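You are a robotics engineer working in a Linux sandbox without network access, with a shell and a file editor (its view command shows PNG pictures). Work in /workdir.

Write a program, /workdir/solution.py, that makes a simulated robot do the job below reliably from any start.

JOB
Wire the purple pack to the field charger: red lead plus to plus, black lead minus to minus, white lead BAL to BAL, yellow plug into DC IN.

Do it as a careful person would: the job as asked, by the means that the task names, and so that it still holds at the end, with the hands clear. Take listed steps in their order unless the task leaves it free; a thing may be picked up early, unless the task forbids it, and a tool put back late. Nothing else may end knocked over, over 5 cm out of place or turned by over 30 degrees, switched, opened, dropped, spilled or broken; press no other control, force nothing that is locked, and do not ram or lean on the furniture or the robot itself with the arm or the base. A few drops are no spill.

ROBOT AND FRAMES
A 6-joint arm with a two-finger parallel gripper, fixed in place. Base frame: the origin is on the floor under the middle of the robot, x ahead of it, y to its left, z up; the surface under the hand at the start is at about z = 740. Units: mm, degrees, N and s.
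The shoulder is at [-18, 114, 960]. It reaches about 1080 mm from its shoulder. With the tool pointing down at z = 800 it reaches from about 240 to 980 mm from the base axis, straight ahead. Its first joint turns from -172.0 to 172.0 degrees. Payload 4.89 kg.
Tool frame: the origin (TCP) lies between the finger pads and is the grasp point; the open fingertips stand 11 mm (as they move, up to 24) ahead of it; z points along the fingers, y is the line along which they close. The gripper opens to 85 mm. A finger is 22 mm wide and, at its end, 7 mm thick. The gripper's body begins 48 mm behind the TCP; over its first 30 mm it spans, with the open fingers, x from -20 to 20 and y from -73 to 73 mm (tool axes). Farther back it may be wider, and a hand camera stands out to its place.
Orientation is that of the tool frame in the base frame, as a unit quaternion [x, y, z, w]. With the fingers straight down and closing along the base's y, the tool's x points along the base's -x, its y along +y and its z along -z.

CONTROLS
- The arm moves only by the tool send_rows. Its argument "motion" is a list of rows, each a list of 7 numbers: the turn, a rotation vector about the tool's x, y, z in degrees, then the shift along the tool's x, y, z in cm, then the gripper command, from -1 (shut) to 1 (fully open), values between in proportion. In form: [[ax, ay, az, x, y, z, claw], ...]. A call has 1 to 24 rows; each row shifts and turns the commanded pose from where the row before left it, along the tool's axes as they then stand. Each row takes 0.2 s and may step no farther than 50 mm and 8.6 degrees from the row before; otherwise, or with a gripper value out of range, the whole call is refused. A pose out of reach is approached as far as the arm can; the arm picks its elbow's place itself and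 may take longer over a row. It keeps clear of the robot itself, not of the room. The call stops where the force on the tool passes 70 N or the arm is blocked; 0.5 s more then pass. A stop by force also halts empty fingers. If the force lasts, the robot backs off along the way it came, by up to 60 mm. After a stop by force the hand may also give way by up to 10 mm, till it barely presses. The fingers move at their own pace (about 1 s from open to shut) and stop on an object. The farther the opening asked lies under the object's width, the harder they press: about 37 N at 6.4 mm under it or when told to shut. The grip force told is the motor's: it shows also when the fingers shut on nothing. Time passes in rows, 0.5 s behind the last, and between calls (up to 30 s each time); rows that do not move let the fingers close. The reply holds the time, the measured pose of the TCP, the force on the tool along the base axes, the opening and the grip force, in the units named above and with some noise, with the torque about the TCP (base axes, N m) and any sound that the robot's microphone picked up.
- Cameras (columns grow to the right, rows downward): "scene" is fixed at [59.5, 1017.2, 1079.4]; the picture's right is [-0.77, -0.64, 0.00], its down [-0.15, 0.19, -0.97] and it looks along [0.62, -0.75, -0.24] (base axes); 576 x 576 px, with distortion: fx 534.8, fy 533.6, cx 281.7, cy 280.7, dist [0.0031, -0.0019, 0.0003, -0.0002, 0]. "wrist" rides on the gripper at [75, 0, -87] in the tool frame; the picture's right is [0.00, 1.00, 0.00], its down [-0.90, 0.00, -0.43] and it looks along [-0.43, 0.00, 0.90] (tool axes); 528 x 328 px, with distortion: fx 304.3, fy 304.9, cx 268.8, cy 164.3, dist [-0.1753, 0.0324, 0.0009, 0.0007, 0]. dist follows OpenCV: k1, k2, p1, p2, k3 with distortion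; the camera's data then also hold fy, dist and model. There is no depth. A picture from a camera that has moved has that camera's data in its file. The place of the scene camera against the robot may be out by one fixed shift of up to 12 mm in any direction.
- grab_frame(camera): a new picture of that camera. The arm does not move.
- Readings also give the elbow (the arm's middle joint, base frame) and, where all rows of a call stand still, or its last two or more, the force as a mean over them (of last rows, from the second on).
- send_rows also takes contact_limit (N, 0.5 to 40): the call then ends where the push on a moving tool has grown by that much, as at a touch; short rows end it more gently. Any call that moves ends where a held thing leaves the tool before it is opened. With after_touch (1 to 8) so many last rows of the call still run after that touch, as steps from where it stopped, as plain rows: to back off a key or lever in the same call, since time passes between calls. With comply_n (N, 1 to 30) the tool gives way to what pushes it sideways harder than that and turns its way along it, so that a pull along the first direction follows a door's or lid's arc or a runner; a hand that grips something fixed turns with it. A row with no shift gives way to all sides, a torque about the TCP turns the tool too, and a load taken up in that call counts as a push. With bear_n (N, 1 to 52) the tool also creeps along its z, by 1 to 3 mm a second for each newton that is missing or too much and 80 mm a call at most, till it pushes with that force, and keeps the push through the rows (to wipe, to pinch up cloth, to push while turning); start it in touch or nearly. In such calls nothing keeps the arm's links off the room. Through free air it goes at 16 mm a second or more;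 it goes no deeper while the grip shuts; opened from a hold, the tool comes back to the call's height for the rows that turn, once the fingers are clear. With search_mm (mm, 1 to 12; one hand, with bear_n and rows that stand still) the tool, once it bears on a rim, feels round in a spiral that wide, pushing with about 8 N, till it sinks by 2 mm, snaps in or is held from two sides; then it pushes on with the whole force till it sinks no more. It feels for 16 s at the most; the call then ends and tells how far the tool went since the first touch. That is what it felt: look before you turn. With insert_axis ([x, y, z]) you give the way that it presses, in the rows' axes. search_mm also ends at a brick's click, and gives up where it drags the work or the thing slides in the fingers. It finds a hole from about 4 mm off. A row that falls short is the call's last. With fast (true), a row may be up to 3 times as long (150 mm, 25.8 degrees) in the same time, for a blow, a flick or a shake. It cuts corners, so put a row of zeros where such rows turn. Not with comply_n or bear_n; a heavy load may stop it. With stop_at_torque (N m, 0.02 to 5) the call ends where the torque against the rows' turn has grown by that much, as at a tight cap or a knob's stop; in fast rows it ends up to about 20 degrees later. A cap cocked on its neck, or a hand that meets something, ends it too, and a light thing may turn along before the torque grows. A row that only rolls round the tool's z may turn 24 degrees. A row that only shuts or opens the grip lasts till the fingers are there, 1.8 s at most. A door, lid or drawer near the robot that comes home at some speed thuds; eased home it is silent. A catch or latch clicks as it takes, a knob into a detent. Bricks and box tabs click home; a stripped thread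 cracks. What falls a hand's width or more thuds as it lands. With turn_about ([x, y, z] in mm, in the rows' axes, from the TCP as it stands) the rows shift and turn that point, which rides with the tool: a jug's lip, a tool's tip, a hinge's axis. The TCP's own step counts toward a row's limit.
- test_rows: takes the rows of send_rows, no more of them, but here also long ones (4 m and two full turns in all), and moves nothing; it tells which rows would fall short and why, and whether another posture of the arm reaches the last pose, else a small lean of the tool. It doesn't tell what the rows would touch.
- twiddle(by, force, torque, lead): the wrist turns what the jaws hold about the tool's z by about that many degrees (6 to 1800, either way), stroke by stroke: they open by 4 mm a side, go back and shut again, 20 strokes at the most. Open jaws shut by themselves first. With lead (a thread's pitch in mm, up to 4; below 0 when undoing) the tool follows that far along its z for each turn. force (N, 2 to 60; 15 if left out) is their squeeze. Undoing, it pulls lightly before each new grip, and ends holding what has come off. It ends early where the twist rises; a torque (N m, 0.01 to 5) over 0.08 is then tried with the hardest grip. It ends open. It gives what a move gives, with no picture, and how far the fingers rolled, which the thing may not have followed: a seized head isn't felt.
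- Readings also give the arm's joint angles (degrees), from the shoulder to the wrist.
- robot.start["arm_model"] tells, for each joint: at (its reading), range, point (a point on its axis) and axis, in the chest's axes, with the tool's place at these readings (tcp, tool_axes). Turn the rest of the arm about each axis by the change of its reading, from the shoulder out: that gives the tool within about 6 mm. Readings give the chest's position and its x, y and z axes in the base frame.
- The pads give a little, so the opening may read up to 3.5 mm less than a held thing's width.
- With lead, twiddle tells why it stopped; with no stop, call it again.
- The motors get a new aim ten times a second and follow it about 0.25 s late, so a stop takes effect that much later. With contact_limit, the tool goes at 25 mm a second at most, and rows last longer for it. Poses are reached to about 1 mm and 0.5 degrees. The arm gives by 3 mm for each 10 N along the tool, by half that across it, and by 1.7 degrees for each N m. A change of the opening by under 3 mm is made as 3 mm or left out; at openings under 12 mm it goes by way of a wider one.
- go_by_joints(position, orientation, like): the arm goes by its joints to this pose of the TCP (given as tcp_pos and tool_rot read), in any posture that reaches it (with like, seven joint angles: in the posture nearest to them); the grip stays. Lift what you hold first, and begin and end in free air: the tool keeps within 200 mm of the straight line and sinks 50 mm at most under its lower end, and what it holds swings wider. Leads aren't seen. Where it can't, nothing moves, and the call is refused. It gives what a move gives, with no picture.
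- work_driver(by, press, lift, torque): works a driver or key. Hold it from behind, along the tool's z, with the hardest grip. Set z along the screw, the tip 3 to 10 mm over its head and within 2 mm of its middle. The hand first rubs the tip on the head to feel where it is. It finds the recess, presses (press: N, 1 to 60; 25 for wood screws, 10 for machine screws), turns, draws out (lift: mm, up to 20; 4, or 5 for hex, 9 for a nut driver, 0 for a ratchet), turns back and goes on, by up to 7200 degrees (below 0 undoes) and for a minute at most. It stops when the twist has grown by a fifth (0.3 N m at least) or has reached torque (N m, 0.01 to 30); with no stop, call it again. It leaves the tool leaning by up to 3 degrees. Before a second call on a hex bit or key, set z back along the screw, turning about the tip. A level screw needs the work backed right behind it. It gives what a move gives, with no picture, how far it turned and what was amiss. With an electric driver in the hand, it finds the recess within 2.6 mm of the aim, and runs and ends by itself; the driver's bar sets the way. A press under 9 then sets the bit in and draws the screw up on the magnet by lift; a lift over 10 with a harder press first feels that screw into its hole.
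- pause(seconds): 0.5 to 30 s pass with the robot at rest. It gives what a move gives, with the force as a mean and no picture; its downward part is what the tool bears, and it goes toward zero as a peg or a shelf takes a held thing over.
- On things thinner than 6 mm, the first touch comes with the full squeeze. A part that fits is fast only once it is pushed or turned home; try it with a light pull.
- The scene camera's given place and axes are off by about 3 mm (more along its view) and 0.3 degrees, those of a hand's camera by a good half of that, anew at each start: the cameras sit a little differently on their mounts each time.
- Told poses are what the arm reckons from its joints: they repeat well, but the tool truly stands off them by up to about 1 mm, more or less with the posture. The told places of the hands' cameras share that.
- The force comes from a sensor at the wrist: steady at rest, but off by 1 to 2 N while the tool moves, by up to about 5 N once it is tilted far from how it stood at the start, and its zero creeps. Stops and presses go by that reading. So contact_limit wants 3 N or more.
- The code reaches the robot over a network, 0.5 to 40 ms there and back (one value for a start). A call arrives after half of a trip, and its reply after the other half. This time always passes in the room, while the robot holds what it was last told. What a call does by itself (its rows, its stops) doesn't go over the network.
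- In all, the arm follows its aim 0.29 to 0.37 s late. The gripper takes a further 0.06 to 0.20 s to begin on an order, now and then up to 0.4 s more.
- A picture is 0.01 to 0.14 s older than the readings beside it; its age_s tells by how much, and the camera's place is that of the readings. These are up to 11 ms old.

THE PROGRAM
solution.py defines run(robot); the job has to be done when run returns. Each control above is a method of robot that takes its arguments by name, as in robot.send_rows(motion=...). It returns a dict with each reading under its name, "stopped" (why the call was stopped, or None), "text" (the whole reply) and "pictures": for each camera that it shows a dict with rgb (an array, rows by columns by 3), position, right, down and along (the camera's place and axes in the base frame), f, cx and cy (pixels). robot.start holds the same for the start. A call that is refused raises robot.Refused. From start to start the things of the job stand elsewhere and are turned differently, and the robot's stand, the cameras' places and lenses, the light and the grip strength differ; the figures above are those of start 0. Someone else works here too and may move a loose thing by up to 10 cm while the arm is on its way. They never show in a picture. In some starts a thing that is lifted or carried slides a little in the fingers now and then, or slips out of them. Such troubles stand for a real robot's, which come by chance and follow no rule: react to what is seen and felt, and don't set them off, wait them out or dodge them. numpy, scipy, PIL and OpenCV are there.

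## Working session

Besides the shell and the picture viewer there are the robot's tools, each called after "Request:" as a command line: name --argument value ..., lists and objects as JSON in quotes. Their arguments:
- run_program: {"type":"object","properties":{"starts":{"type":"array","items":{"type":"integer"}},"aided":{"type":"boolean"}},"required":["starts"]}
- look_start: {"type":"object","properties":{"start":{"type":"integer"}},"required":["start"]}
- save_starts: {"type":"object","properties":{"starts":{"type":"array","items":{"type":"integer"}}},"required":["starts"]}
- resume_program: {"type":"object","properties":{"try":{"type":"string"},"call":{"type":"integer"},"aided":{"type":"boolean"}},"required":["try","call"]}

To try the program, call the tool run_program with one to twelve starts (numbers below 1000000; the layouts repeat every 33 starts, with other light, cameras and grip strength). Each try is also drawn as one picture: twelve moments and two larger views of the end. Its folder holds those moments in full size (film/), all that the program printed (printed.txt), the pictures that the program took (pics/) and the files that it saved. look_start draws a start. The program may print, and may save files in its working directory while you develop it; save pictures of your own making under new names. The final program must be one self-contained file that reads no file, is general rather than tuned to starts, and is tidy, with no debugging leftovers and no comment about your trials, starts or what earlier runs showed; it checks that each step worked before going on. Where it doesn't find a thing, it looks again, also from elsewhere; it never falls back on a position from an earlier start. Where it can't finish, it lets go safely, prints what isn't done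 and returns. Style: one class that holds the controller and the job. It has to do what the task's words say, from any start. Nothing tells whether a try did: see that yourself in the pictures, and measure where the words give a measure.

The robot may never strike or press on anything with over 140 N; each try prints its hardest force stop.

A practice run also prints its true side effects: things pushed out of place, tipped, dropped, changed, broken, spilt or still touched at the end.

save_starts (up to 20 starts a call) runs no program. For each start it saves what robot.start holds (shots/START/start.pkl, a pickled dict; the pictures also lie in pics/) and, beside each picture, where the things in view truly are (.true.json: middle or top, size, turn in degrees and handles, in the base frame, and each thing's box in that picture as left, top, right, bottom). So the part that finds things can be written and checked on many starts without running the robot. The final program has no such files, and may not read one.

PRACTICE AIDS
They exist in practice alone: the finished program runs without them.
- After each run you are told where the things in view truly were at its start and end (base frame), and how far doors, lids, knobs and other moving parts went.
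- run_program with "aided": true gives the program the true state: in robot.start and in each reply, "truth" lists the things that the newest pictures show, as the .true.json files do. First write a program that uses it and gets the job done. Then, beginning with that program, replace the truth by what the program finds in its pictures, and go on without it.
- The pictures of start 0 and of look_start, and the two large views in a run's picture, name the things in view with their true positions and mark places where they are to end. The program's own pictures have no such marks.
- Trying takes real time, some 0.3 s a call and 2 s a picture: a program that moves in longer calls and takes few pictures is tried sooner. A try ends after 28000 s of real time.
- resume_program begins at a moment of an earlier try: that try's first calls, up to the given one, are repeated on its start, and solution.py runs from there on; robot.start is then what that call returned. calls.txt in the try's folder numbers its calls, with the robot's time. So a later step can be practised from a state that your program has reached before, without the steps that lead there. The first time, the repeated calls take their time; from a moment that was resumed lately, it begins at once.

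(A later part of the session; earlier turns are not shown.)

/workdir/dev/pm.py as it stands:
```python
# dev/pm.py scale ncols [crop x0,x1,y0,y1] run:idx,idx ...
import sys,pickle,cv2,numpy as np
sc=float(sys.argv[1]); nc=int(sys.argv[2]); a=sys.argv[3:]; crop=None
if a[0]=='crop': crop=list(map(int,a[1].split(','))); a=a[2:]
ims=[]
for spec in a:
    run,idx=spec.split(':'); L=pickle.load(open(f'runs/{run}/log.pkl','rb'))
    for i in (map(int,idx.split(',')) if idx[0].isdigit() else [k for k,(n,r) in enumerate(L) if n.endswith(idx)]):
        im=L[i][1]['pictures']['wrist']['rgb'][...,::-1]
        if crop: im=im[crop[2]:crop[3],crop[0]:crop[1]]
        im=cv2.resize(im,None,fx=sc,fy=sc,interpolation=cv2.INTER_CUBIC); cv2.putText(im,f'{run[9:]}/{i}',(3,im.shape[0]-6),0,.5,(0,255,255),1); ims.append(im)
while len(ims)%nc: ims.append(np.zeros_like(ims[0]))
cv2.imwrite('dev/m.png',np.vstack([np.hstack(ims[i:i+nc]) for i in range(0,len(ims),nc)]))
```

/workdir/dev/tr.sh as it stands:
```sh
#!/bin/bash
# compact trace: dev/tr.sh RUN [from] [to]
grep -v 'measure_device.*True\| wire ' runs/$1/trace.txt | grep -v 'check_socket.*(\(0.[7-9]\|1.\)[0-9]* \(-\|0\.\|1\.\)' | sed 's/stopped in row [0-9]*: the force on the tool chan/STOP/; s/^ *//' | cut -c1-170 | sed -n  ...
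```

Request:
run_program --starts '[41,52,54,55,56,57,59,60,61,62,63,64]' --aided true

```text
start 41: the program ran to its end; ended at 336 s after 197 calls; force stops 0; side effects: none; picture: runs/017_start41/film.png
truly, at the start (base frame, mm): white lead middle [445.0, 553.0, 742.0]; white plug middle [540.0, 605.0, 746.0], turned -90.0 degrees; white plug middle [541.0, 501.0, 746.0], turned -90.0 degrees; red lead middle [502.0, 360.0, 742.0]; red plug middle [566.0, 452.0, 746.0], turned -62.0 degrees; red plug middle [615.0, 360.0, 746.0], turned -62.0 degrees; black lead middle [533.0, 180.0, 742.0]; black plug middle [595.0, 272.0, 746.0], turned -62.0 degrees; black plug middle [645.0, 181.0, 746.0], turned -62.0 degrees; yellow supply lead middle [563.0, 688.0, 743.0]; yellow plug middle [599.0, 640.0, 746.0], turned -83.0 degrees; black servo middle [558.0, -90.0, 762.0], turned 84.0 degrees; black servo middle [628.0, -90.0, 762.0], turned -95.0 degrees; black servo middle [488.0, -90.0, 762.0], turned -82.0 degrees; green receiver battery middle [608.0, 0.0, 755.0], turned -6.0 degrees; orange receiver middle [508.0, 0.0, 748.0], turned -170.0 degrees
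truly, at the end (base frame, mm): white lead middle [596.0, 371.0, 759.0]; white plug middle [684.0, 460.0, 772.0], turned -90.0 degrees; white plug middle [685.0, 283.0, 772.0], turned -90.0 degrees; red lead middle [596.0, 453.0, 756.0]; red plug middle [688.0, 540.0, 772.0], turned -90.0 degrees; red plug middle [689.0, 367.0, 772.0], turned -90.0 degrees; black lead middle [596.0, 413.0, 757.0]; black plug middle [688.0, 500.0, 772.0], turned -90.0 degrees; black plug middle [689.0, 325.0, 772.0], turned -90.0 degrees; yellow supply lead middle [599.0, 642.0, 750.0]; yellow plug middle [685.0, 580.0, 772.0], turned -90.0 degrees; purple hard-case pack middle [722.0, 325.0, 767.0], turned -90.0 degrees; green receiver battery middle [608.0, 0.0, 755.0], turned -6.0 degrees; orange receiver middle [508.0, 0.0, 748.0], turned -170.0 degrees
seated 7/7 pics 35 fetch [a-z]=1 INHAND=2

start 52: the program ran to its end; ended at 407 s after 245 calls; force stops 0; side effects: none; picture: runs/017_start52/film.png
truly, at the start (base frame, mm): white lead middle [542.0, 559.0, 742.0]; white plug middle [641.0, 603.0, 746.0], turned -94.0 degrees; white plug middle [633.0, 500.0, 746.0], turned -94.0 degrees; red lead middle [583.0, 311.0, 744.0]; red plug middle [684.0, 360.0, 746.0], turned -92.0 degrees; red plug middle [681.0, 256.0, 746.0], turned -92.0 degrees; black lead middle [573.0, 248.0, 742.0]; black plug middle [666.0, 311.0, 746.0], turned -83.0 degrees; black plug middle [678.0, 208.0, 746.0], turned -83.0 degrees; yellow supply lead middle [616.0, 711.0, 743.0]; yellow plug middle [655.0, 680.0, 746.0], turned -94.0 degrees
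truly, at the end (base frame, mm): white lead middle [647.0, 371.0, 759.0]; white plug middle [735.0, 460.0, 772.0], turned -90.0 degrees; white plug middle [735.0, 282.0, 772.0], turned -90.0 degrees; red lead middle [646.0, 454.0, 756.0]; red plug middle [738.0, 540.0, 772.0], turned -90.0 degrees; red plug middle [739.0, 366.0, 772.0], turned -90.0 degrees; black lead middle [647.0, 412.0, 757.0]; black plug middle [738.0, 500.0, 772.0], turned -90.0 degrees; black plug middle [739.0, 324.0, 772.0], turned -90.0 degrees; yellow supply lead middle [650.0, 631.0, 750.0]; yellow plug middle [735.0, 580.0, 772.0], turned -90.0 degrees; purple hard-case pack middle [772.0, 324.0, 767.0], turned -90.0 degrees; green receiver battery middle [658.0, 0.0, 755.0], turned -6.0 degrees; orange receiver middle [558.0, 0.0, 748.0], turned -170.0 degrees
seated 7/7 pics 38 fetch [a-z]=1 lay_down [a-z]=1 reseat [a-z]=1 rock=2 INHAND=1

start 54: the program ran to its end; ended at 348 s after 209 calls; force stops 0; side effects: none; picture: runs/017_start54/film.png
truly, at the start (base frame, mm): white lead middle [477.0, 393.0, 743.0]; white plug middle [544.0, 482.0, 746.0], turned -67.0 degrees; white plug middle [590.0, 361.0, 750.0], turned -80.0 degrees; red lead middle [572.0, 407.0, 742.0]; red plug middle [667.0, 466.0, 746.0], turned -85.0 degrees; red plug middle [676.0, 363.0, 746.0], turned -85.0 degrees; black lead middle [558.0, 191.0, 742.0]; black plug middle [622.0, 283.0, 746.0], turned -62.0 degrees; black plug middle [670.0, 191.0, 746.0], turned -62.0 degrees; yellow supply lead middle [606.0, 706.0, 743.0]; yellow plug middle [627.0, 660.0, 746.0], turned -96.0 degrees
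truly, at the end (base frame, mm): white lead middle [646.0, 372.0, 759.0]; white plug middle [734.0, 461.0, 772.0], turned -90.0 degrees; white plug middle [735.0, 283.0, 772.0], turned -90.0 degrees; red lead middle [646.0, 454.0, 756.0]; red plug middle [738.0, 540.0, 772.0], turned -90.0 degrees; red plug middle [739.0, 367.0, 772.0], turned -90.0 degrees; black lead middle [646.0, 412.0, 757.0]; black plug middle [738.0, 500.0, 772.0], turned -90.0 degrees; black plug middle [739.0, 325.0, 772.0], turned -90.0 degrees; yellow supply lead middle [650.0, 635.0, 750.0]; yellow plug middle [735.0, 580.0, 772.0], turned -90.0 degrees; purple hard-case pack middle [772.0, 325.0, 767.0], turned -90.0 degrees; green receiver battery middle [658.0, 0.0, 755.0], turned -6.0 degrees; orange receiver middle [558.0, 0.0, 748.0], turned -170.0 degrees
seated 7/7 pics 35 fetch [a-z]=1

start 55: the program ran to its end; ended at 381 s after 228 calls; force stops 0; side effects: none; picture: runs/017_start55/film.png
truly, at the start (base frame, mm): white lead middle [435.0, 453.0, 744.0]; white plug middle [536.0, 495.0, 746.0], turned -92.0 degrees; white plug middle [525.0, 394.0, 748.0], turned -97.0 degrees; red lead middle [492.0, 367.0, 744.0]; red plug middle [567.0, 447.0, 746.0], turned -70.0 degrees; red plug middle [604.0, 361.0, 746.0], turned -67.0 degrees; black lead middle [548.0, 361.0, 742.0]; black plug middle [648.0, 415.0, 746.0], turned -89.0 degrees; black plug middle [646.0, 311.0, 746.0], turned -88.0 degrees; yellow supply lead middle [567.0, 704.0, 743.0]; yellow plug middle [609.0, 675.0, 746.0], turned -92.0 degrees; yellow battery keeper middle [403.0, -5.0, 744.0], turned -96.0 degrees; orange receiver middle [508.0, 0.0, 748.0], turned -170.0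 degrees
truly, at the end (base frame, mm): white lead middle [596.0, 371.0, 759.0]; white plug middle [685.0, 460.0, 772.0], turned -90.0 degrees; white plug middle [685.0, 283.0, 772.0], turned -90.0 degrees; red lead middle [596.0, 453.0, 756.0]; red plug middle [688.0, 540.0, 772.0], turned -90.0 degrees; red plug middle [689.0, 367.0, 772.0], turned -90.0 degrees; black lead middle [597.0, 412.0, 758.0]; black plug middle [688.0, 500.0, 772.0], turned -90.0 degrees; black plug middle [689.0, 325.0, 772.0], turned -90.0 degrees; yellow supply lead middle [600.0, 631.0, 750.0]; yellow plug middle [685.0, 580.0, 772.0], turned -90.0 degrees; purple hard-case pack middle [722.0, 325.0, 767.0], turned -90.0 degrees; green receiver battery middle [608.0, 0.0, 755.0], turned -6.0 degrees; orange receiver middle [508.0, 0.0, 748.0], turned -170.0 degrees
seated 7/7 pics 38 fetch [a-z]=2

start 56: the program ran to its end; ended at 411 s after 259 calls; force stops 0; side effects: none; picture: runs/017_start56/film.png
truly, at the start (base frame, mm): white lead middle [549.0, 531.0, 742.0]; white plug middle [657.0, 525.0, 746.0], turned -122.0 degrees; white plug middle [602.0, 437.0, 746.0], turned -122.0 degrees; red lead middle [565.0, 371.0, 743.0]; red plug middle [674.0, 416.0, 746.0], turned -101.0 degrees; red plug middle [654.0, 314.0, 746.0], turned -101.0 degrees; black lead middle [520.0, 331.0, 742.0]; black plug middle [627.0, 362.0, 746.0], turned -101.0 degrees; black plug middle [607.0, 260.0, 746.0], turned -101.0 degrees; yellow supply lead middle [631.0, 630.0, 743.0]; yellow plug middle [693.0, 581.0, 746.0], turned -90.0 degrees
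truly, at the end (base frame, mm): white lead middle [647.0, 322.0, 760.0]; white plug middle [735.0, 410.0, 772.0], turned -90.0 degrees; white plug middle [735.0, 233.0, 772.0], turned -90.0 degrees; red lead middle [647.0, 393.0, 756.0]; red plug middle [738.0, 490.0, 772.0], turned -90.0 degrees; red plug middle [739.0, 317.0, 772.0], turned -90.0 degrees; black lead middle [646.0, 362.0, 758.0]; black plug middle [738.0, 450.0, 772.0], turned -90.0 degrees; black plug middle [739.0, 275.0, 772.0], turned -90.0 degrees; yellow supply lead middle [650.0, 593.0, 752.0]; yellow plug middle [735.0, 530.0, 773.0], turned -89.0 degrees; purple hard-case pack middle [772.0, 275.0, 767.0], turned -90.0 degrees; green receiver battery middle [658.0, -50.0, 755.0], turned -6.0 degrees; orange receiver middle [558.0, -50.0, 748.0], turned -170.0 degrees
seated 7/7 pics 41 fetch [a-z]=4 INHAND=1

start 57: the program ran to its end; ended at 407 s after 246 calls; force stops 0; side effects: none; picture: runs/017_start57/film.png
truly, at the start (base frame, mm): white lead middle [619.0, 463.0, 742.0]; white plug middle [724.0, 490.0, 746.0], turned -104.0 degrees; white plug middle [699.0, 389.0, 746.0], turned -104.0 degrees; red lead middle [592.0, 277.0, 743.0]; red plug middle [703.0, 263.0, 746.0], turned -125.0 degrees; red plug middle [643.0, 176.0, 746.0], turned -125.0 degrees; black lead middle [646.0, 142.0, 742.0]; black plug middle [742.0, 198.0, 746.0], turned -87.0 degrees; black plug middle [747.0, 94.0, 746.0], turned -87.0 degrees; yellow supply lead middle [662.0, 601.0, 743.0]; yellow plug middle [693.0, 565.0, 746.0], turned -83.0 degrees; purple hard-case pack middle [822.0, 225.0, 767.0], turned -90.0 degrees; orange receiver middle [608.0, -100.0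, 748.0], turned -170.0 degrees; yellow battery keeper middle [503.0, -105.0, 744.0], turned -96.0 degrees
truly, at the end (base frame, mm): white lead middle [696.0, 271.0, 759.0]; white plug middle [784.0, 360.0, 772.0], turned -90.0 degrees; white plug middle [785.0, 182.0, 772.0], turned -90.0 degrees; red lead middle [696.0, 354.0, 756.0]; red plug middle [788.0, 440.0, 772.0], turned -90.0 degrees; red plug middle [789.0, 266.0, 772.0], turned -90.0 degrees; black lead middle [697.0, 312.0, 757.0]; black plug middle [788.0, 400.0, 772.0], turned -90.0 degrees; black plug middle [789.0, 224.0, 772.0], turned -90.0 degrees; yellow supply lead middle [700.0, 539.0, 750.0]; yellow plug middle [785.0, 480.0, 772.0], turned -90.0 degrees; purple hard-case pack middle [822.0, 224.0, 767.0], turned -90.0 degrees; green receiver battery middle [708.0, -100.0, 755.0], turned -6.0 degrees; orange receiver middle [608.0, -100.0, 748.0], turned -170.0 degrees
seated 7/7 pics 39 fetch [a-z]=2 lay_down [a-z]=1 INHAND=4

start 59: the program ran to its end; ended at 396 s after 227 calls; force stops 0; side effects: none; picture: runs/017_start59/film.png
truly, at the start (base frame, mm): white lead middle [581.0, 100.0, 742.0]; white plug middle [688.0, 120.0, 746.0], turned -108.0 degrees; white plug middle [657.0, 21.0, 746.0], turned -108.0 degrees; red lead middle [555.0, -57.0, 743.0]; red plug middle [677.0, -52.0, 746.0], turned -115.0 degrees; red plug middle [592.0, -173.0, 746.0], turned -135.0 degrees; black lead middle [611.0, -170.0, 742.0]; black plug middle [701.0, -103.0, 746.0], turned -81.0 degrees; black plug middle [717.0, -205.0, 746.0], turned -81.0 degrees; yellow supply lead middle [659.0, 307.0, 743.0]; yellow plug middle [687.0, 275.0, 746.0], turned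 -89.0 degrees; yellow battery keeper middle [503.0, -405.0, 744.0], turned -96.0 degrees; orange receiver middle [608.0, -400.0, 748.0], turned -170.0 degrees; red switch unit middle [498.0, -500.0, 752.0], turned -78.0 degrees; black servo middle [588.0, -490.0, 762.0], turned -82.0 degrees; green receiver battery middle [708.0, -400.0, 755.0], turned -6.0 degrees
truly, at the end (base frame, mm): white lead middle [696.0, -28.0, 759.0]; white plug middle [784.0, 61.0, 772.0], turned -90.0 degrees; white plug middle [785.0, -117.0, 772.0], turned -91.0 degrees; red lead middle [696.0, 53.0, 756.0]; red plug middle [788.0, 140.0, 772.0], turned -90.0 degrees; red plug middle [789.0, -33.0, 772.0], turned -90.0 degrees; black lead middle [696.0, 13.0, 757.0]; black plug middle [788.0, 100.0, 772.0], turned -90.0 degrees; black plug middle [789.0, -75.0, 772.0], turned -90.0 degrees; yellow supply lead middle [700.0, 233.0, 750.0]; yellow plug middle [785.0, 180.0, 772.0], turned -90.0 degrees; purple hard-case pack middle [822.0, -75.0, 767.0], turned -90.0 degrees; green receiver battery middle [708.0, -400.0, 755.0], turned -6.0 degrees
seated 7/7 pics 38 fetch [a-z]=1 lay_down [a-z]=1 INHAND=3

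start 60: the program ran to its end; ended at 413 s after 255 calls; force stops 0; side effects: none; picture: runs/017_start60/film.png
truly, at the start (base frame, mm): white lead middle [537.0, 551.0, 742.0]; white plug middle [646.0, 555.0, 746.0], turned -116.0 degrees; white plug middle [600.0, 462.0, 746.0], turned -116.0 degrees; red lead middle [596.0, 357.0, 744.0]; red plug middle [701.0, 397.0, 746.0], turned -96.0 degrees; red plug middle [689.0, 295.0, 746.0], turned -96.0 degrees; black lead middle [514.0, 296.0, 742.0]; black plug middle [621.0, 342.0, 746.0], turned -94.0 degrees; black plug middle [602.0, 224.0, 746.0], turned -101.0 degrees; yellow supply lead middle [616.0, 657.0, 743.0]; yellow plug middle [656.0, 630.0, 746.0], turned -90.0 degrees
truly, at the end (base frame, mm): white lead middle [646.0, 322.0, 759.0]; white plug middle [734.0, 410.0, 772.0], turned -90.0 degrees; white plug middle [735.0, 234.0, 772.0], turned -90.0 degrees; red lead middle [646.0, 404.0, 756.0]; red plug middle [738.0, 490.0, 772.0], turned -90.0 degrees; red plug middle [739.0, 317.0, 772.0], turned -90.0 degrees; black lead middle [646.0, 363.0, 758.0]; black plug middle [738.0, 450.0, 772.0], turned -90.0 degrees; black plug middle [739.0, 275.0, 772.0], turned -90.0 degrees; yellow supply lead middle [650.0, 581.0, 750.0]; yellow plug middle [735.0, 530.0, 772.0], turned -90.0 degrees; purple hard-case pack middle [772.0, 275.0, 767.0], turned -90.0 degrees; green receiver battery middle [658.0, -50.0, 755.0], turned -6.0 degrees; orange receiver middle [558.0, -50.0, 748.0], turned -170.0 degrees
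seated 7/7 pics 43 fetch [a-z]=4

start 61: the program ran to its end; ended at 467 s after 271 calls; force stops 0; side effects: none; picture: runs/017_start61/film.png
truly, at the start (base frame, mm): white lead middle [490.0, 380.0, 743.0]; white plug middle [600.0, 409.0, 746.0], turned -99.0 degrees; white plug middle [567.0, 312.0, 747.0], turned -100.0 degrees; red lead middle [539.0, 254.0, 744.0]; red plug middle [653.0, 260.0, 746.0], turned -113.0 degrees; red plug middle [607.0, 167.0, 746.0], turned -113.0 degrees; black lead middle [585.0, 298.0, 742.0]; black plug middle [695.0, 316.0, 746.0], turned -108.0 degrees; black plug middle [662.0, 217.0, 746.0], turned -108.0 degrees; yellow supply lead middle [621.0, 595.0, 743.0]; yellow plug middle [670.0, 561.0, 746.0], turned -83.0 degrees
truly, at the end (base frame, mm): white lead middle [646.0, 272.0, 760.0]; white plug middle [734.0, 360.0, 772.0], turned -90.0 degrees; white plug middle [735.0, 183.0, 772.0], turned -90.0 degrees; red lead middle [646.0, 352.0, 756.0]; red plug middle [738.0, 440.0, 772.0], turned -90.0 degrees; red plug middle [739.0, 267.0, 772.0], turned -90.0 degrees; black lead middle [646.0, 312.0, 758.0]; black plug middle [738.0, 400.0, 772.0], turned -89.0 degrees; black plug middle [739.0, 225.0, 772.0], turned -90.0 degrees; yellow supply lead middle [649.0, 540.0, 750.0]; yellow plug middle [735.0, 480.0, 772.0], turned -90.0 degrees; purple hard-case pack middle [772.0, 225.0, 767.0], turned -90.0 degrees; green receiver battery middle [658.0, -100.0, 755.0], turned -6.0 degrees; orange receiver middle [558.0, -100.0, 748.0], turned -170.0 degrees
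seated 7/7 pics 46 fetch [a-z]=5 feel_for=1 fetch .* False=1

start 62: the program ran to its end; ended at 354 s after 215 calls; force stops 0; side effects: none; picture: runs/017_start62/film.png
truly, at the start (base frame, mm): white lead middle [542.0, 542.0, 742.0]; white plug middle [627.0, 610.0, 746.0], turned -80.0 degrees; white plug middle [645.0, 507.0, 746.0], turned -80.0 degrees; red lead middle [486.0, 362.0, 742.0]; red plug middle [548.0, 456.0, 746.0], turned -61.0 degrees; red plug middle [599.0, 365.0, 746.0], turned -61.0 degrees; black lead middle [521.0, 249.0, 742.0]; black plug middle [608.0, 320.0, 746.0], turned -78.0 degrees; black plug middle [629.0, 218.0, 746.0], turned -78.0 degrees; yellow supply lead middle [573.0, 695.0, 743.0]; yellow plug middle [625.0, 656.0, 746.0], turned -89.0 degrees; green receiver battery middle [608.0, 0.0, 755.0], turned -6.0 degrees; orange receiver middle [508.0, 0.0, 748.0], turned -170.0 degrees; black servo middle [558.0, -90.0, 762.0], turned 84.0 degrees; black servo middle [628.0, -90.0, 762.0], turned -95.0 degrees; black servo middle [488.0, -90.0, 762.0], turned -82.0 degrees
truly, at the end (base frame, mm): white lead middle [596.0, 370.0, 759.0]; white plug middle [684.0, 460.0, 772.0], turned -90.0 degrees; white plug middle [685.0, 283.0, 772.0], turned -90.0 degrees; red lead middle [596.0, 453.0, 756.0]; red plug middle [688.0, 540.0, 772.0], turned -89.0 degrees; red plug middle [689.0, 366.0, 772.0], turned -90.0 degrees; black lead middle [596.0, 412.0, 758.0]; black plug middle [688.0, 500.0, 772.0], turned -90.0 degrees; black plug middle [689.0, 324.0, 772.0], turned -90.0 degrees; yellow supply lead middle [599.0, 639.0, 750.0]; yellow plug middle [685.0, 580.0, 772.0], turned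 -90.0 degrees; purple hard-case pack middle [722.0, 324.0, 767.0], turned -90.0 degrees; green receiver battery middle [608.0, 0.0, 755.0], turned -6.0 degrees; orange receiver middle [508.0, 0.0, 748.0], turned -170.0 degrees
seated 7/7 pics 35 fetch [a-z]=1

start 63: the program ran to its end; ended at 371 s after 217 calls; force stops 0; side effects: none; picture: runs/017_start63/film.png
truly, at the start (base frame, mm): white lead middle [514.0, 415.0, 744.0]; white plug middle [587.0, 497.0, 746.0], turned -69.0 degrees; white plug middle [620.0, 399.0, 746.0], turned -71.0 degrees; red lead middle [529.0, 374.0, 742.0]; red plug middle [611.0, 451.0, 746.0], turned -73.0 degrees; red plug middle [638.0, 351.0, 746.0], turned -75.0 degrees; black lead middle [482.0, 260.0, 742.0]; black plug middle [581.0, 313.0, 746.0], turned -90.0 degrees; black plug middle [581.0, 209.0, 746.0], turned -90.0 degrees; yellow supply lead middle [557.0, 689.0, 743.0]; yellow plug middle [579.0, 633.0, 746.0], turned -87.0 degrees; yellow battery keeper middle [403.0, -5.0, 744.0], turned -96.0 degrees; orange receiver middle [508.0, 0.0, 748.0], turned -170.0 degrees; green receiver battery middle [608.0, 0.0, 755.0], turned -6.0 degrees; black servo middle [488.0, -90.0, 762.0], turned -82.0 degrees
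truly, at the end (base frame, mm): white lead middle [596.0, 370.0, 759.0]; white plug middle [685.0, 460.0, 772.0], turned -90.0 degrees; white plug middle [685.0, 282.0, 772.0], turned -90.0 degrees; red lead middle [596.0, 452.0, 756.0]; red plug middle [688.0, 540.0, 772.0], turned -89.0 degrees; red plug middle [689.0, 367.0, 772.0], turned -90.0 degrees; black lead middle [596.0, 412.0, 758.0]; black plug middle [688.0, 500.0, 772.0], turned -90.0 degrees; black plug middle [689.0, 325.0, 772.0], turned -90.0 degrees; yellow supply lead middle [600.0, 643.0, 750.0]; yellow plug middle [685.0, 580.0, 772.0], turned -90.0 degrees; purple hard-case pack middle [722.0, 325.0, 767.0], turned -90.0 degrees; green receiver battery middle [608.0, 0.0, 755.0], turned -6.0 degrees; orange receiver middle [508.0, 0.0, 748.0], turned -170.0 degrees
seated 7/7 pics 35 fetch [a-z]=1

start 64: the program ran to its end; ended at 381 s after 230 calls; force stops 0; side effects: none; picture: runs/017_start64/film.png
truly, at the start (base frame, mm): white lead middle [534.0, 438.0, 742.0]; white plug middle [633.0, 483.0, 746.0], turned -94.0 degrees; white plug middle [625.0, 379.0, 746.0], turned -94.0 degrees; red lead middle [522.0, 306.0, 744.0]; red plug middle [638.0, 344.0, 746.0], turned -94.0 degrees; red plug middle [600.0, 224.0, 746.0], turned -108.0 degrees; black lead middle [566.0, 206.0, 742.0]; black plug middle [644.0, 286.0, 746.0], turned -75.0 degrees; black plug middle [676.0, 181.0, 746.0], turned -73.0 degrees; yellow supply lead middle [615.0, 712.0, 743.0]; yellow plug middle [652.0, 685.0, 746.0], turned -91.0 degrees
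truly, at the end (base frame, mm): white lead middle [647.0, 371.0, 759.0]; white plug middle [735.0, 460.0, 772.0], turned -90.0 degrees; white plug middle [735.0, 282.0, 772.0], turned -90.0 degrees; red lead middle [645.0, 453.0, 756.0]; red plug middle [738.0, 540.0, 772.0], turned -90.0 degrees; red plug middle [736.0, 367.0, 772.0], turned -90.0 degrees; black lead middle [647.0, 412.0, 758.0]; black plug middle [738.0, 500.0, 772.0], turned -90.0 degrees; black plug middle [739.0, 325.0, 772.0], turned -90.0 degrees; yellow supply lead middle [650.0, 631.0, 750.0]; yellow plug middle [735.0, 580.0, 772.0], turned -90.0 degrees; purple hard-case pack middle [772.0, 325.0, 767.0], turned -90.0 degrees; green receiver battery middle [658.0, 0.0, 755.0], turned -6.0 degrees; orange receiver middle [558.0, 0.0, 748.0], turned -170.0 degrees
seated 7/7 pics 37 fetch [a-z]=1 lay_down [a-z]=1 rock=1 INHAND=5
```

```bash
cd /workdir && cut -c1-190 runs/017_start64/trace.txt | sed 's/stopped in row [0-9]*: the force on the tool chan/STOP/' | sed -n 1,75p; ls runs/017_start64; cat runs/017_start64/printed.txt
```

```text
  #3-6 p1 t10 measure_device pack -> True [745.9, 323.6] 1.06 side 0.30
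  #6-9 p2 t14 measure_device charger -> True [745.7, 519.5] 0.56 side 0.30
  #9-12 p3 t19 loose_plugs red -> ((1.22 <-115,20,6> -4.5) (1.19 <-154,-99,6> -17.0)) 
  #12-15 p4 t22 approach red -> (1.24 <-114,21,6> -3.8) err -2.8 -0.9 0 z746 tilt90 clutter 0.00
  #15-19 p4 t30 pick red -> 18.6 w 13.6 back 3.5
      #28 push [-14.5, 216.4, 51.0] F [-13, 0, 3] w 13.6  heard: snap
      #29 push [-14.5, 216.5, 51.0] F [-16, -2, 3] w 13.6 
  #19-32 p5 t57 insert red charger -> True 
    #37-37 p6 t62 check_socket red charger -> (0.96 0.00) 
  #33-37 p6 t62 measure_device charger -> True [746.3, 519.7] 0.04 side 0.30
  #37-40 p7 t66 loose_plugs red -> ((1.17 <-156,-67,6> -87.0)) 
  #40-43 p8 t72 approach red -> (1.25 <-154,-67,6> -86.6) err -0.6 -1.0 0 z747 tilt87 clutter 0.14
  #43-47 p8 t79 pick red -> 19.7 w 13.6 back -2.0
    #50 lay_down [-123.0, -85.4, 25.6] F [0, 0, 1] w 13.6 STOPg
  #47-51 p8 t85 lay_down red -> None 
  #51-55 p9 t90 loose_plugs red -> ((1.12 <-124,-67,6> -84.9)) 
  #55-58 p10 t95 approach red -> (1.22 <-122,-66,6> -84.1) err 0.6 -0.9 1 z748 tilt82 clutter 0.00
  #58-62 p10 t102 pick red -> 19.3 w 13.6 back 3.5
  INHAND True red [0.9 0.3 1.2] 82 w 13.6
      #71 push [-22.4, 42.6, 52.2] F [-1, 2, 1] w 13.6 STOP
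      #72 rock [-15.7, 42.6, 49.6] F [-16, 0, -1] w 13.3 
  #62-75 p11 t129 insert red pack -> True 
    #80-80 p12 t134 check_socket red pack -> (0.76 1.50) 
  #76-80 p12 t134 measure_device pack -> True [747.0, 323.5] 0.73 side 0.30
#9-80 p12 t134 wire red -> True 
#80-83 p13 t138 loose_plugs white -> ((1.09 <-125,52,6> -5.9) (1.01 <-117,157,6> -2.25)) 
  #83-90 p14 t150 pinch_cord white -> True 
#83-94 p14 t160 fetch white -> True w 21.6
#94-98 p15 t165 loose_plugs white -> ((1.10 <-218,45,6> 4.1) (1.08 <-213,156,6> 3.8)) 
  #98-101 p16 t168 loose_plugs black -> ((1.08 <-110,-27,6> 21.9) (0.86 <-79,-144,6> 15.6)) 
  #101-104 p17 t172 approach black -> (0.99 <-109,-28,6> 20.8) err -3.7 -1.3 -1 z746 tilt90 clutter 0.00
  #104-108 p17 t179 pick black -> 19.1 w 13.6 back 3.5
  INHAND True black [ 2.6 -0.  -1. ] 90 w 13.6
      #117 push [-18.2, 176.6, 51.8] F [-20, -4, 4] w 13.6  heard: snap
      #118 push [-18.1, 176.6, 51.7] F [-22, -4, 6] w 13.6 
  #108-121 p18 t206 insert black charger -> True 
    #126-126 p19 t211 check_socket black charger -> (0.84 -2.00) 
    #126-126 p19 t211 check_socket red charger -> (0.93 0.00) 
  #122-126 p19 t211 measure_device charger -> True [746.2, 519.8] 0.02 side 0.30
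  #126-129 p20 t215 loose_plugs black -> ((1.14 <-90,-56,6> -60.4)) 
  #129-132 p21 t219 approach black -> (1.10 <-89,-55,6> -60.4) err -2.0 -1.2 -1 z746 tilt90 clutter 0.00
  #132-136 p21 t226 pick black -> 18.7 w 13.6 back 3.5
      #144 push [-17.0, 0.9, 50.8] F [-18, 0, 4] w 13.6  heard: snap
      #145 push [-17.0, 0.9, 50.8] F [-20, 1, 4] w 13.6 
  #136-148 p22 t247 insert black pack -> True 
    #153-153 p23 t252 check_socket black pack -> (0.64 -0.50) 
    #153-153 p23 t252 check_socket red pack -> (0.76 2.00) 
  #149-153 p23 t252 measure_device pack -> True [746.6, 323.6] 0.25 side 0.30
#98-153 p23 t252 wire black -> True 
  #153-156 p24 t256 loose_plugs white -> ((1.09 <-218,44,6> 3.8) (1.07 <-213,156,6> 2.25)) 
  #156-159 p25 t260 approach white -> (1.08 <-219,46,6> 3.0) err -2.7 -0.7 0 z746 tilt90 clutter 0.00
  #159-163 p25 t267 pick white -> 18.3 w 17.2 back 3.5
  INHAND True white [ 3.3 -0.5  1. ] 92 w 16.8
      #170 push [-17.4, -41.4, 50.3] F [-18, 1, 4] w 16.8  heard: snap
  #163-173 p26 t290 insert white pack -> True 
    #178-178 p27 t294 check_socket white pack -> (0.88 -2.00) 
    #178-178 p27 t294 check_socket black pack -> (0.60 0.50) 
    #178-178 p27 t294 check_socket red pack -> (0.76 2.00) 
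  #174-178 p27 t294 measure_device pack -> True [747.1, 323.0] 1.03 side 0.30
  #178-181 p28 t298 loose_plugs white -> ((1.07 <-199,157,6> 83.6)) 
  #181-184 p29 t303 approach white -> (1.08 <-196,157,6> 85.1) err -2.7 -0.1 0 z746 tilt90 clutter 0.00
  #184-188 p29 t310 pick white -> 18.3 w 16.8 back 3.5
  INHAND True white [ 3.  -0.  -0.2] 90 w 17.2
      #197 push [-18.4, 137.1, 50.7] F [-1, 0, 0] w 17.2 STOP heard: snap
  #188-197 p30 t331 insert white charger -> True 
    #202-202 p31 t335 check_socket white charger -> (0.99 -1.00) 
    #202-202 p31 t335 check_socket black charger -> (0.85 -1.00) 
    #202-202 p31 t335 check_socket red charger -> (0.93 -1.00) 
  #198-202 p31 t335 measure_device charger -> True [746.0, 519.7] 0.30 side 0.30
#153-202 p31 t335 wire white -> True 
  #202-205 p32 t339 loose_plugs yellow -> ((0.91 <-100,358,6> -0.75)) 
  #205-208 p33 t343 approach yellow -> (0.97 <-96,362,6> 0.00) err -2.2 -0.9 1 z746 tilt90 clutter 0.00
  #208-212 p33 t350 pick yellow -> 19.3 w 13.6 back 3.5
  INHAND True yellow [ 2.7  0.9 -0.9] 90 w 13.6
      #221 push [-17.4, 257.0, 51.7] F [-2, 0, 0] w 13.6 STOP heard: snap
calls.txt
film
film.png
log.pkl
pics
printed.txt
solution.py
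trace.txt
seated 7/7 pics 37 fetch [a-z]=1 lay_down [a-z]=1 rock=1 INHAND=5
```

```bash
cd /workdir && dev/tr.sh 017_start52 1 70
```

```text
#10-13 p3 t20 loose_plugs red -> ((1.22 <-68,35,6> -1.50) (1.21 <-71,-69,6> -1.12)) 
#13-16 p4 t24 approach red -> (1.25 <-68,35,6> -2.25) err 0.3 0.0 -0 z746 tilt90 clutter 0.00
#16-20 p4 t32 pick red -> 19.6 w 13.6 back 3.5
#29 push [-16.4, 215.3, 51.3] F [-14, -2, 0] w 13.6  heard: snap
#30 push [-16.3, 215.4, 51.4] F [-18, -2, 0] w 13.6 
#20-33 p5 t58 insert red charger -> True 
#38-41 p7 t66 loose_plugs red -> ((1.18 <-100,-39,6> -67.4)) 
#41-44 p8 t72 approach red -> (1.22 <-101,-41,6> -65.9) err 0.9 -0.1 2 z748 tilt85 clutter 0.23
#44-48 p8 t78 pick red -> 18.4 w 12.1 back -2.0
#48-52 p8 t84 lay_down red -> None 
#52-56 p9 t90 loose_plugs red -> ((1.09 <-60,-49,6> -63.0)) 
#56-59 p10 t95 approach red -> (1.20 <-61,-50,6> -62.2) err 1.6 -0.5 4 z748 tilt78 clutter 0.00
#59-63 p10 t102 pick red -> 18.9 w 13.3 back 3.5
INHAND True red [-2.2 -0.5  3.3] 79 w 13.3
#71 push [-24.3, 42.2, 51.0] F [-1, 0, -1] w 12.1 STOP
#72 rock [-22.9, 42.4, 50.4] F [-18, -3, 2] w 12.1 
#76 insert [-24.5, 41.7, 50.2] F [0, 0, -1] w 12.1 STOPg
#63-76 p11 t128 insert red pack -> True 
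#81-81 p12 t133 check_socket red pack -> (0.94 8.5) 
#85 push [-18.8, 41.9, 51.9] F [1, 1, 0] w 12.1 STOP
#86 rock [-15.6, 41.6, 51.7] F [-18, -2, 4] w 12.1  heard: snap
#81-94 p13 t156 reseat red pack -> None 
#94-97 p14 t160 loose_plugs white -> ((1.05 <-109,278,6> 0.00) (1.00 <-115,174,6> -6.4)) 
#97-104 p15 t173 pinch_cord white -> True 
#97-108 p15 t183 fetch white -> True w 22.3
#108-112 p16 t189 loose_plugs white -> ((1.08 <-213,156,6> 11.1) (1.07 <-216,264,6> 9.6)) 
#112-115 p17 t191 loose_plugs black -> ((1.15 <-87,-14,6> 6.2) (0.81 <-75,-116,6> 5.5)) 
#115-118 p18 t195 approach black -> (1.12 <-88,-14,6> 5.5) err -0.7 0.6 -0 z746 tilt90 clutter 0.00
#118-122 p18 t203 pick black -> 19.3 w 13.6 back 3.5
#130 push [-19.0, 176.2, 51.2] F [-20, -5, 5] w 13.6  heard: snap
#122-133 p19 t228 insert black charger -> True 
#138-141 p21 t236 loose_plugs black -> ((1.13 <-82,-53,6> -58.1)) 
#141-144 p22 t241 approach black -> (1.19 <-84,-54,6> -57.4) err 0.3 0.0 -0 z746 tilt90 clutter 0.00
#144-148 p22 t248 pick black -> 18.8 w 13.6 back 3.5
#156 push [-17.0, 0.3, 50.9] F [-17, -2, 3] w 13.6  heard: snap
#148-159 p23 t268 insert black pack -> True 
#164-167 p25 t276 loose_plugs white -> ((1.08 <-213,158,6> 11.9) (1.07 <-214,266,6> 9.6)) 
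#167-170 p26 t280 approach white -> (1.11 <-215,158,6> 12.6) err 0.2 0.4 -0 z746 tilt90 clutter 0.00
#170-174 p26 t287 pick white -> 19.0 w 17.1 back 3.5
#183 push [-18.4, -41.7, 51.2] F [-20, -1, 4] w 16.7  heard: snap
#174-186 p27 t314 insert white pack -> True 
#191-191 p28 t318 check_socket black pack -> (0.68 0.50) 
#191-194 p29 t322 loose_plugs white -> ((1.09 <-179,181,6> 87.8)) 
#194-197 p30 t328 approach white -> (1.08 <-180,181,6> 87.8) err -1.4 0.1 1 z746 tilt90 clutter 0.00
#197-201 p30 t335 pick white -> 18.9 w 17.1 back 3.5
#209 push [-19.1, 136.1, 50.7] F [-3, -1, -1] w 16.7 STOP heard: snap
#201-210 p31 t355 insert white charger -> True 
#215-218 p33 t363 loose_plugs yellow -> ((0.92 <-95,356,6> -3.4)) 
#218-221 p34 t367 approach yellow -> (0.96 <-94,357,6> -4.5) err -0.1 0.6 -0 z746 tilt90 clutter 0.00
#221-225 p34 t375 pick yellow -> 18.8 w 13.6 back 3.5
#233 push [-16.7, 255.8, 51.2] F [-17, 0, 3] w 13.6  heard: snap
#225-236 p35 t396 insert yellow charger -> True 
#244-244 p37 t404 check_socket black pack -> (0.67 0.00) 
All seven plugs are home.
```

```bash
cd /workdir && cat > dev/t20.py <<'E'
import glob,re,collections
gaps=collections.defaultdict(list); n=0
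for f in sorted(glob.glob('runs/01[5-9]*/trace.txt')+glob.glob('runs/0[2-9]*/trace.txt')):
    snap=False; lines=open(f).read().split('\n'); nos=set()
    for l in lines:
        if 'heard' in l:
            if 'snap' in l.split('heard')[-1]: snap=True
            else: print(f,l[:150])
        m=re.search(r' (insert|reseat) (\w+) (\w+) -> (\w+)',l)
        if m:
            n+=1
            if not snap: print(f,'NO SNAP',m.groups()); nos.add(m.groups()[1:3])
            else: nos.discard(m.groups()[1:3])
            snap=False
        m=re.search(r'check_socket (\w+) (\w+) -> \(([-\d.]+) ([-\d.]+)\)',l)
        if m and m.groups()[:2] not in nos: gaps[m.group(1),m.group(2)].append((float(m.group(3)),float(m.group(4))))
print(n)
import numpy as np
for k,v in gaps.items():
    v=np.array(v); print(k,len(v),'score',np.percentile(v[:,0],[0,2,50,100]).round(2),'gap',np.percentile(v[:,1],[0,5,50,95,99,100]).round(1))
E
python3 dev/t20.py
```

```text
runs/017_start52/trace.txt NO SNAP ('insert', 'red', 'pack', 'True')
runs/017_start64/trace.txt NO SNAP ('insert', 'red', 'pack', 'True')
197
('red', 'charger') 112 score [0.8  0.84 0.93 1.  ] gap [-1.  -0.7  1.   2.5  2.9  3. ]
('red', 'pack') 101 score [0.71 0.73 0.77 0.89] gap [-2.  -0.5  1.   2.   2.5  2.5]
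('black', 'charger') 84 score [0.63 0.65 0.84 0.91] gap [-2.  -1.9  0.   1.9  2.1  2.5]
('black', 'pack') 78 score [0.52 0.56 0.67 0.72] gap [-0.5  0.   1.   2.   2.   2. ]
('white', 'pack') 50 score [0.81 0.82 0.97 0.99] gap [-2.  -2.  -0.5  1.   1.8  2.5]
('white', 'charger') 56 score [0.6  0.61 0.98 1.  ] gap [-2.  -1.6  0.5  3.1  4.5  5. ]
('yellow', 'charger') 28 score [0.69 0.79 0.97 0.99] gap [-0.5 -0.5  0.5  2.   2.   2. ]
```

```bash
cd /workdir && grep -nE "check_socket white charger -> \([0-9.]+ [3-9]\." runs/01[5-7]*/trace.txt | cut -c1-150; grep -nE "check_socket white charger -> \(0\.[0-7]" runs/01[5-7]*/trace.txt | cut -c1-150; cat dev/ed.py
```

```text
runs/015_start10/trace.txt:66:    #211-211 p33 t367 check_socket white charger -> (0.60 3.00) 
runs/015_start15/trace.txt:55:    #199-199 p32 t318 check_socket white charger -> (0.95 3.5) 
runs/015_start15/trace.txt:65:    #221-221 p36 t358 check_socket white charger -> (0.91 5.0) 
runs/015_start2/trace.txt:80:    #266-266 p39 t431 check_socket white charger -> (0.89 4.0) 
runs/015_start10/trace.txt:56:    #185-185 p29 t326 check_socket white charger -> (0.60 -0.50) 
runs/015_start10/trace.txt:66:    #211-211 p33 t367 check_socket white charger -> (0.60 3.00) 
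runs/017_start41/trace.txt:56:    #172-172 p29 t292 check_socket white charger -> (0.70 2.00) 
def edit(pairs,fn='dev/src.py'):
    s=open(fn).read()
    for a,b in pairs:
        if isinstance(a,tuple):
            assert s.count(a[0])==1,(a[0],s.count(a[0]))
            i=s.index(a[0]); j=s.index(a[1],i+1); s=s[:i]+b+s[j:]
        else:
            assert s.count(a)==1,(a,s.count(a)); s=s.replace(a,b)
    open(fn,'w').write(s)
```

```bash
cd /workdir && sed -n 50,66p runs/015_start15/trace.txt | cut -c1-140; python3 dev/pm.py 1.0 2 015_start15:32,36 015_start2:39 015_start10:33
```

```text
  #175-178 p30 t280 approach white -> (1.01 <-183,183,6> 88.5) err 0.8 -0.8 0 z746 tilt90 clutter 0.00
  #178-182 p30 t287 pick white -> 19.4 w 16.8 back 3.5
      #190 push [-20.6, 134.8, 50.3] F [2, 0, -1] w 16.8 stopped in row 17: the force on the tool chan
      #191 rock [-16.4, 134.7, 50.5] F [-17, -4, 2] w 16.8  heard: snap
  #182-194 p31 t313 insert white charger -> True 
    #199-199 p32 t318 check_socket white charger -> (0.95 3.5) 
    #199-199 p32 t318 check_socket black charger -> (0.84 2.00) 
    #199-199 p32 t318 check_socket red charger -> (0.86 2.50) 
  #195-199 p32 t318 measure_device charger -> True [699.1, 570.5] 0.24 side 0.20
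#144-199 p32 t318 wire white -> True 
  #199-202 p33 t322 loose_plugs yellow -> ((0.91 <-131,364,6> -4.5)) 
  #202-205 p34 t327 approach yellow -> (0.90 <-129,361,6> -3.0) err -1.2 -0.3 0 z746 tilt90 clutter 0.00
  #205-209 p34 t334 pick yellow -> 19.9 w 13.7 back 3.5
      #216 push [-16.9, 254.4, 51.7] F [-1, 0, -1] w 13.7 stopped in row 20: the force on the tool chan heard: snap
  #209-216 p35 t353 insert yellow charger -> True 
    #221-221 p36 t358 check_socket white charger -> (0.91 5.0) 
    #221-221 p36 t358 check_socket black charger -> (0.87 2.00) 
```

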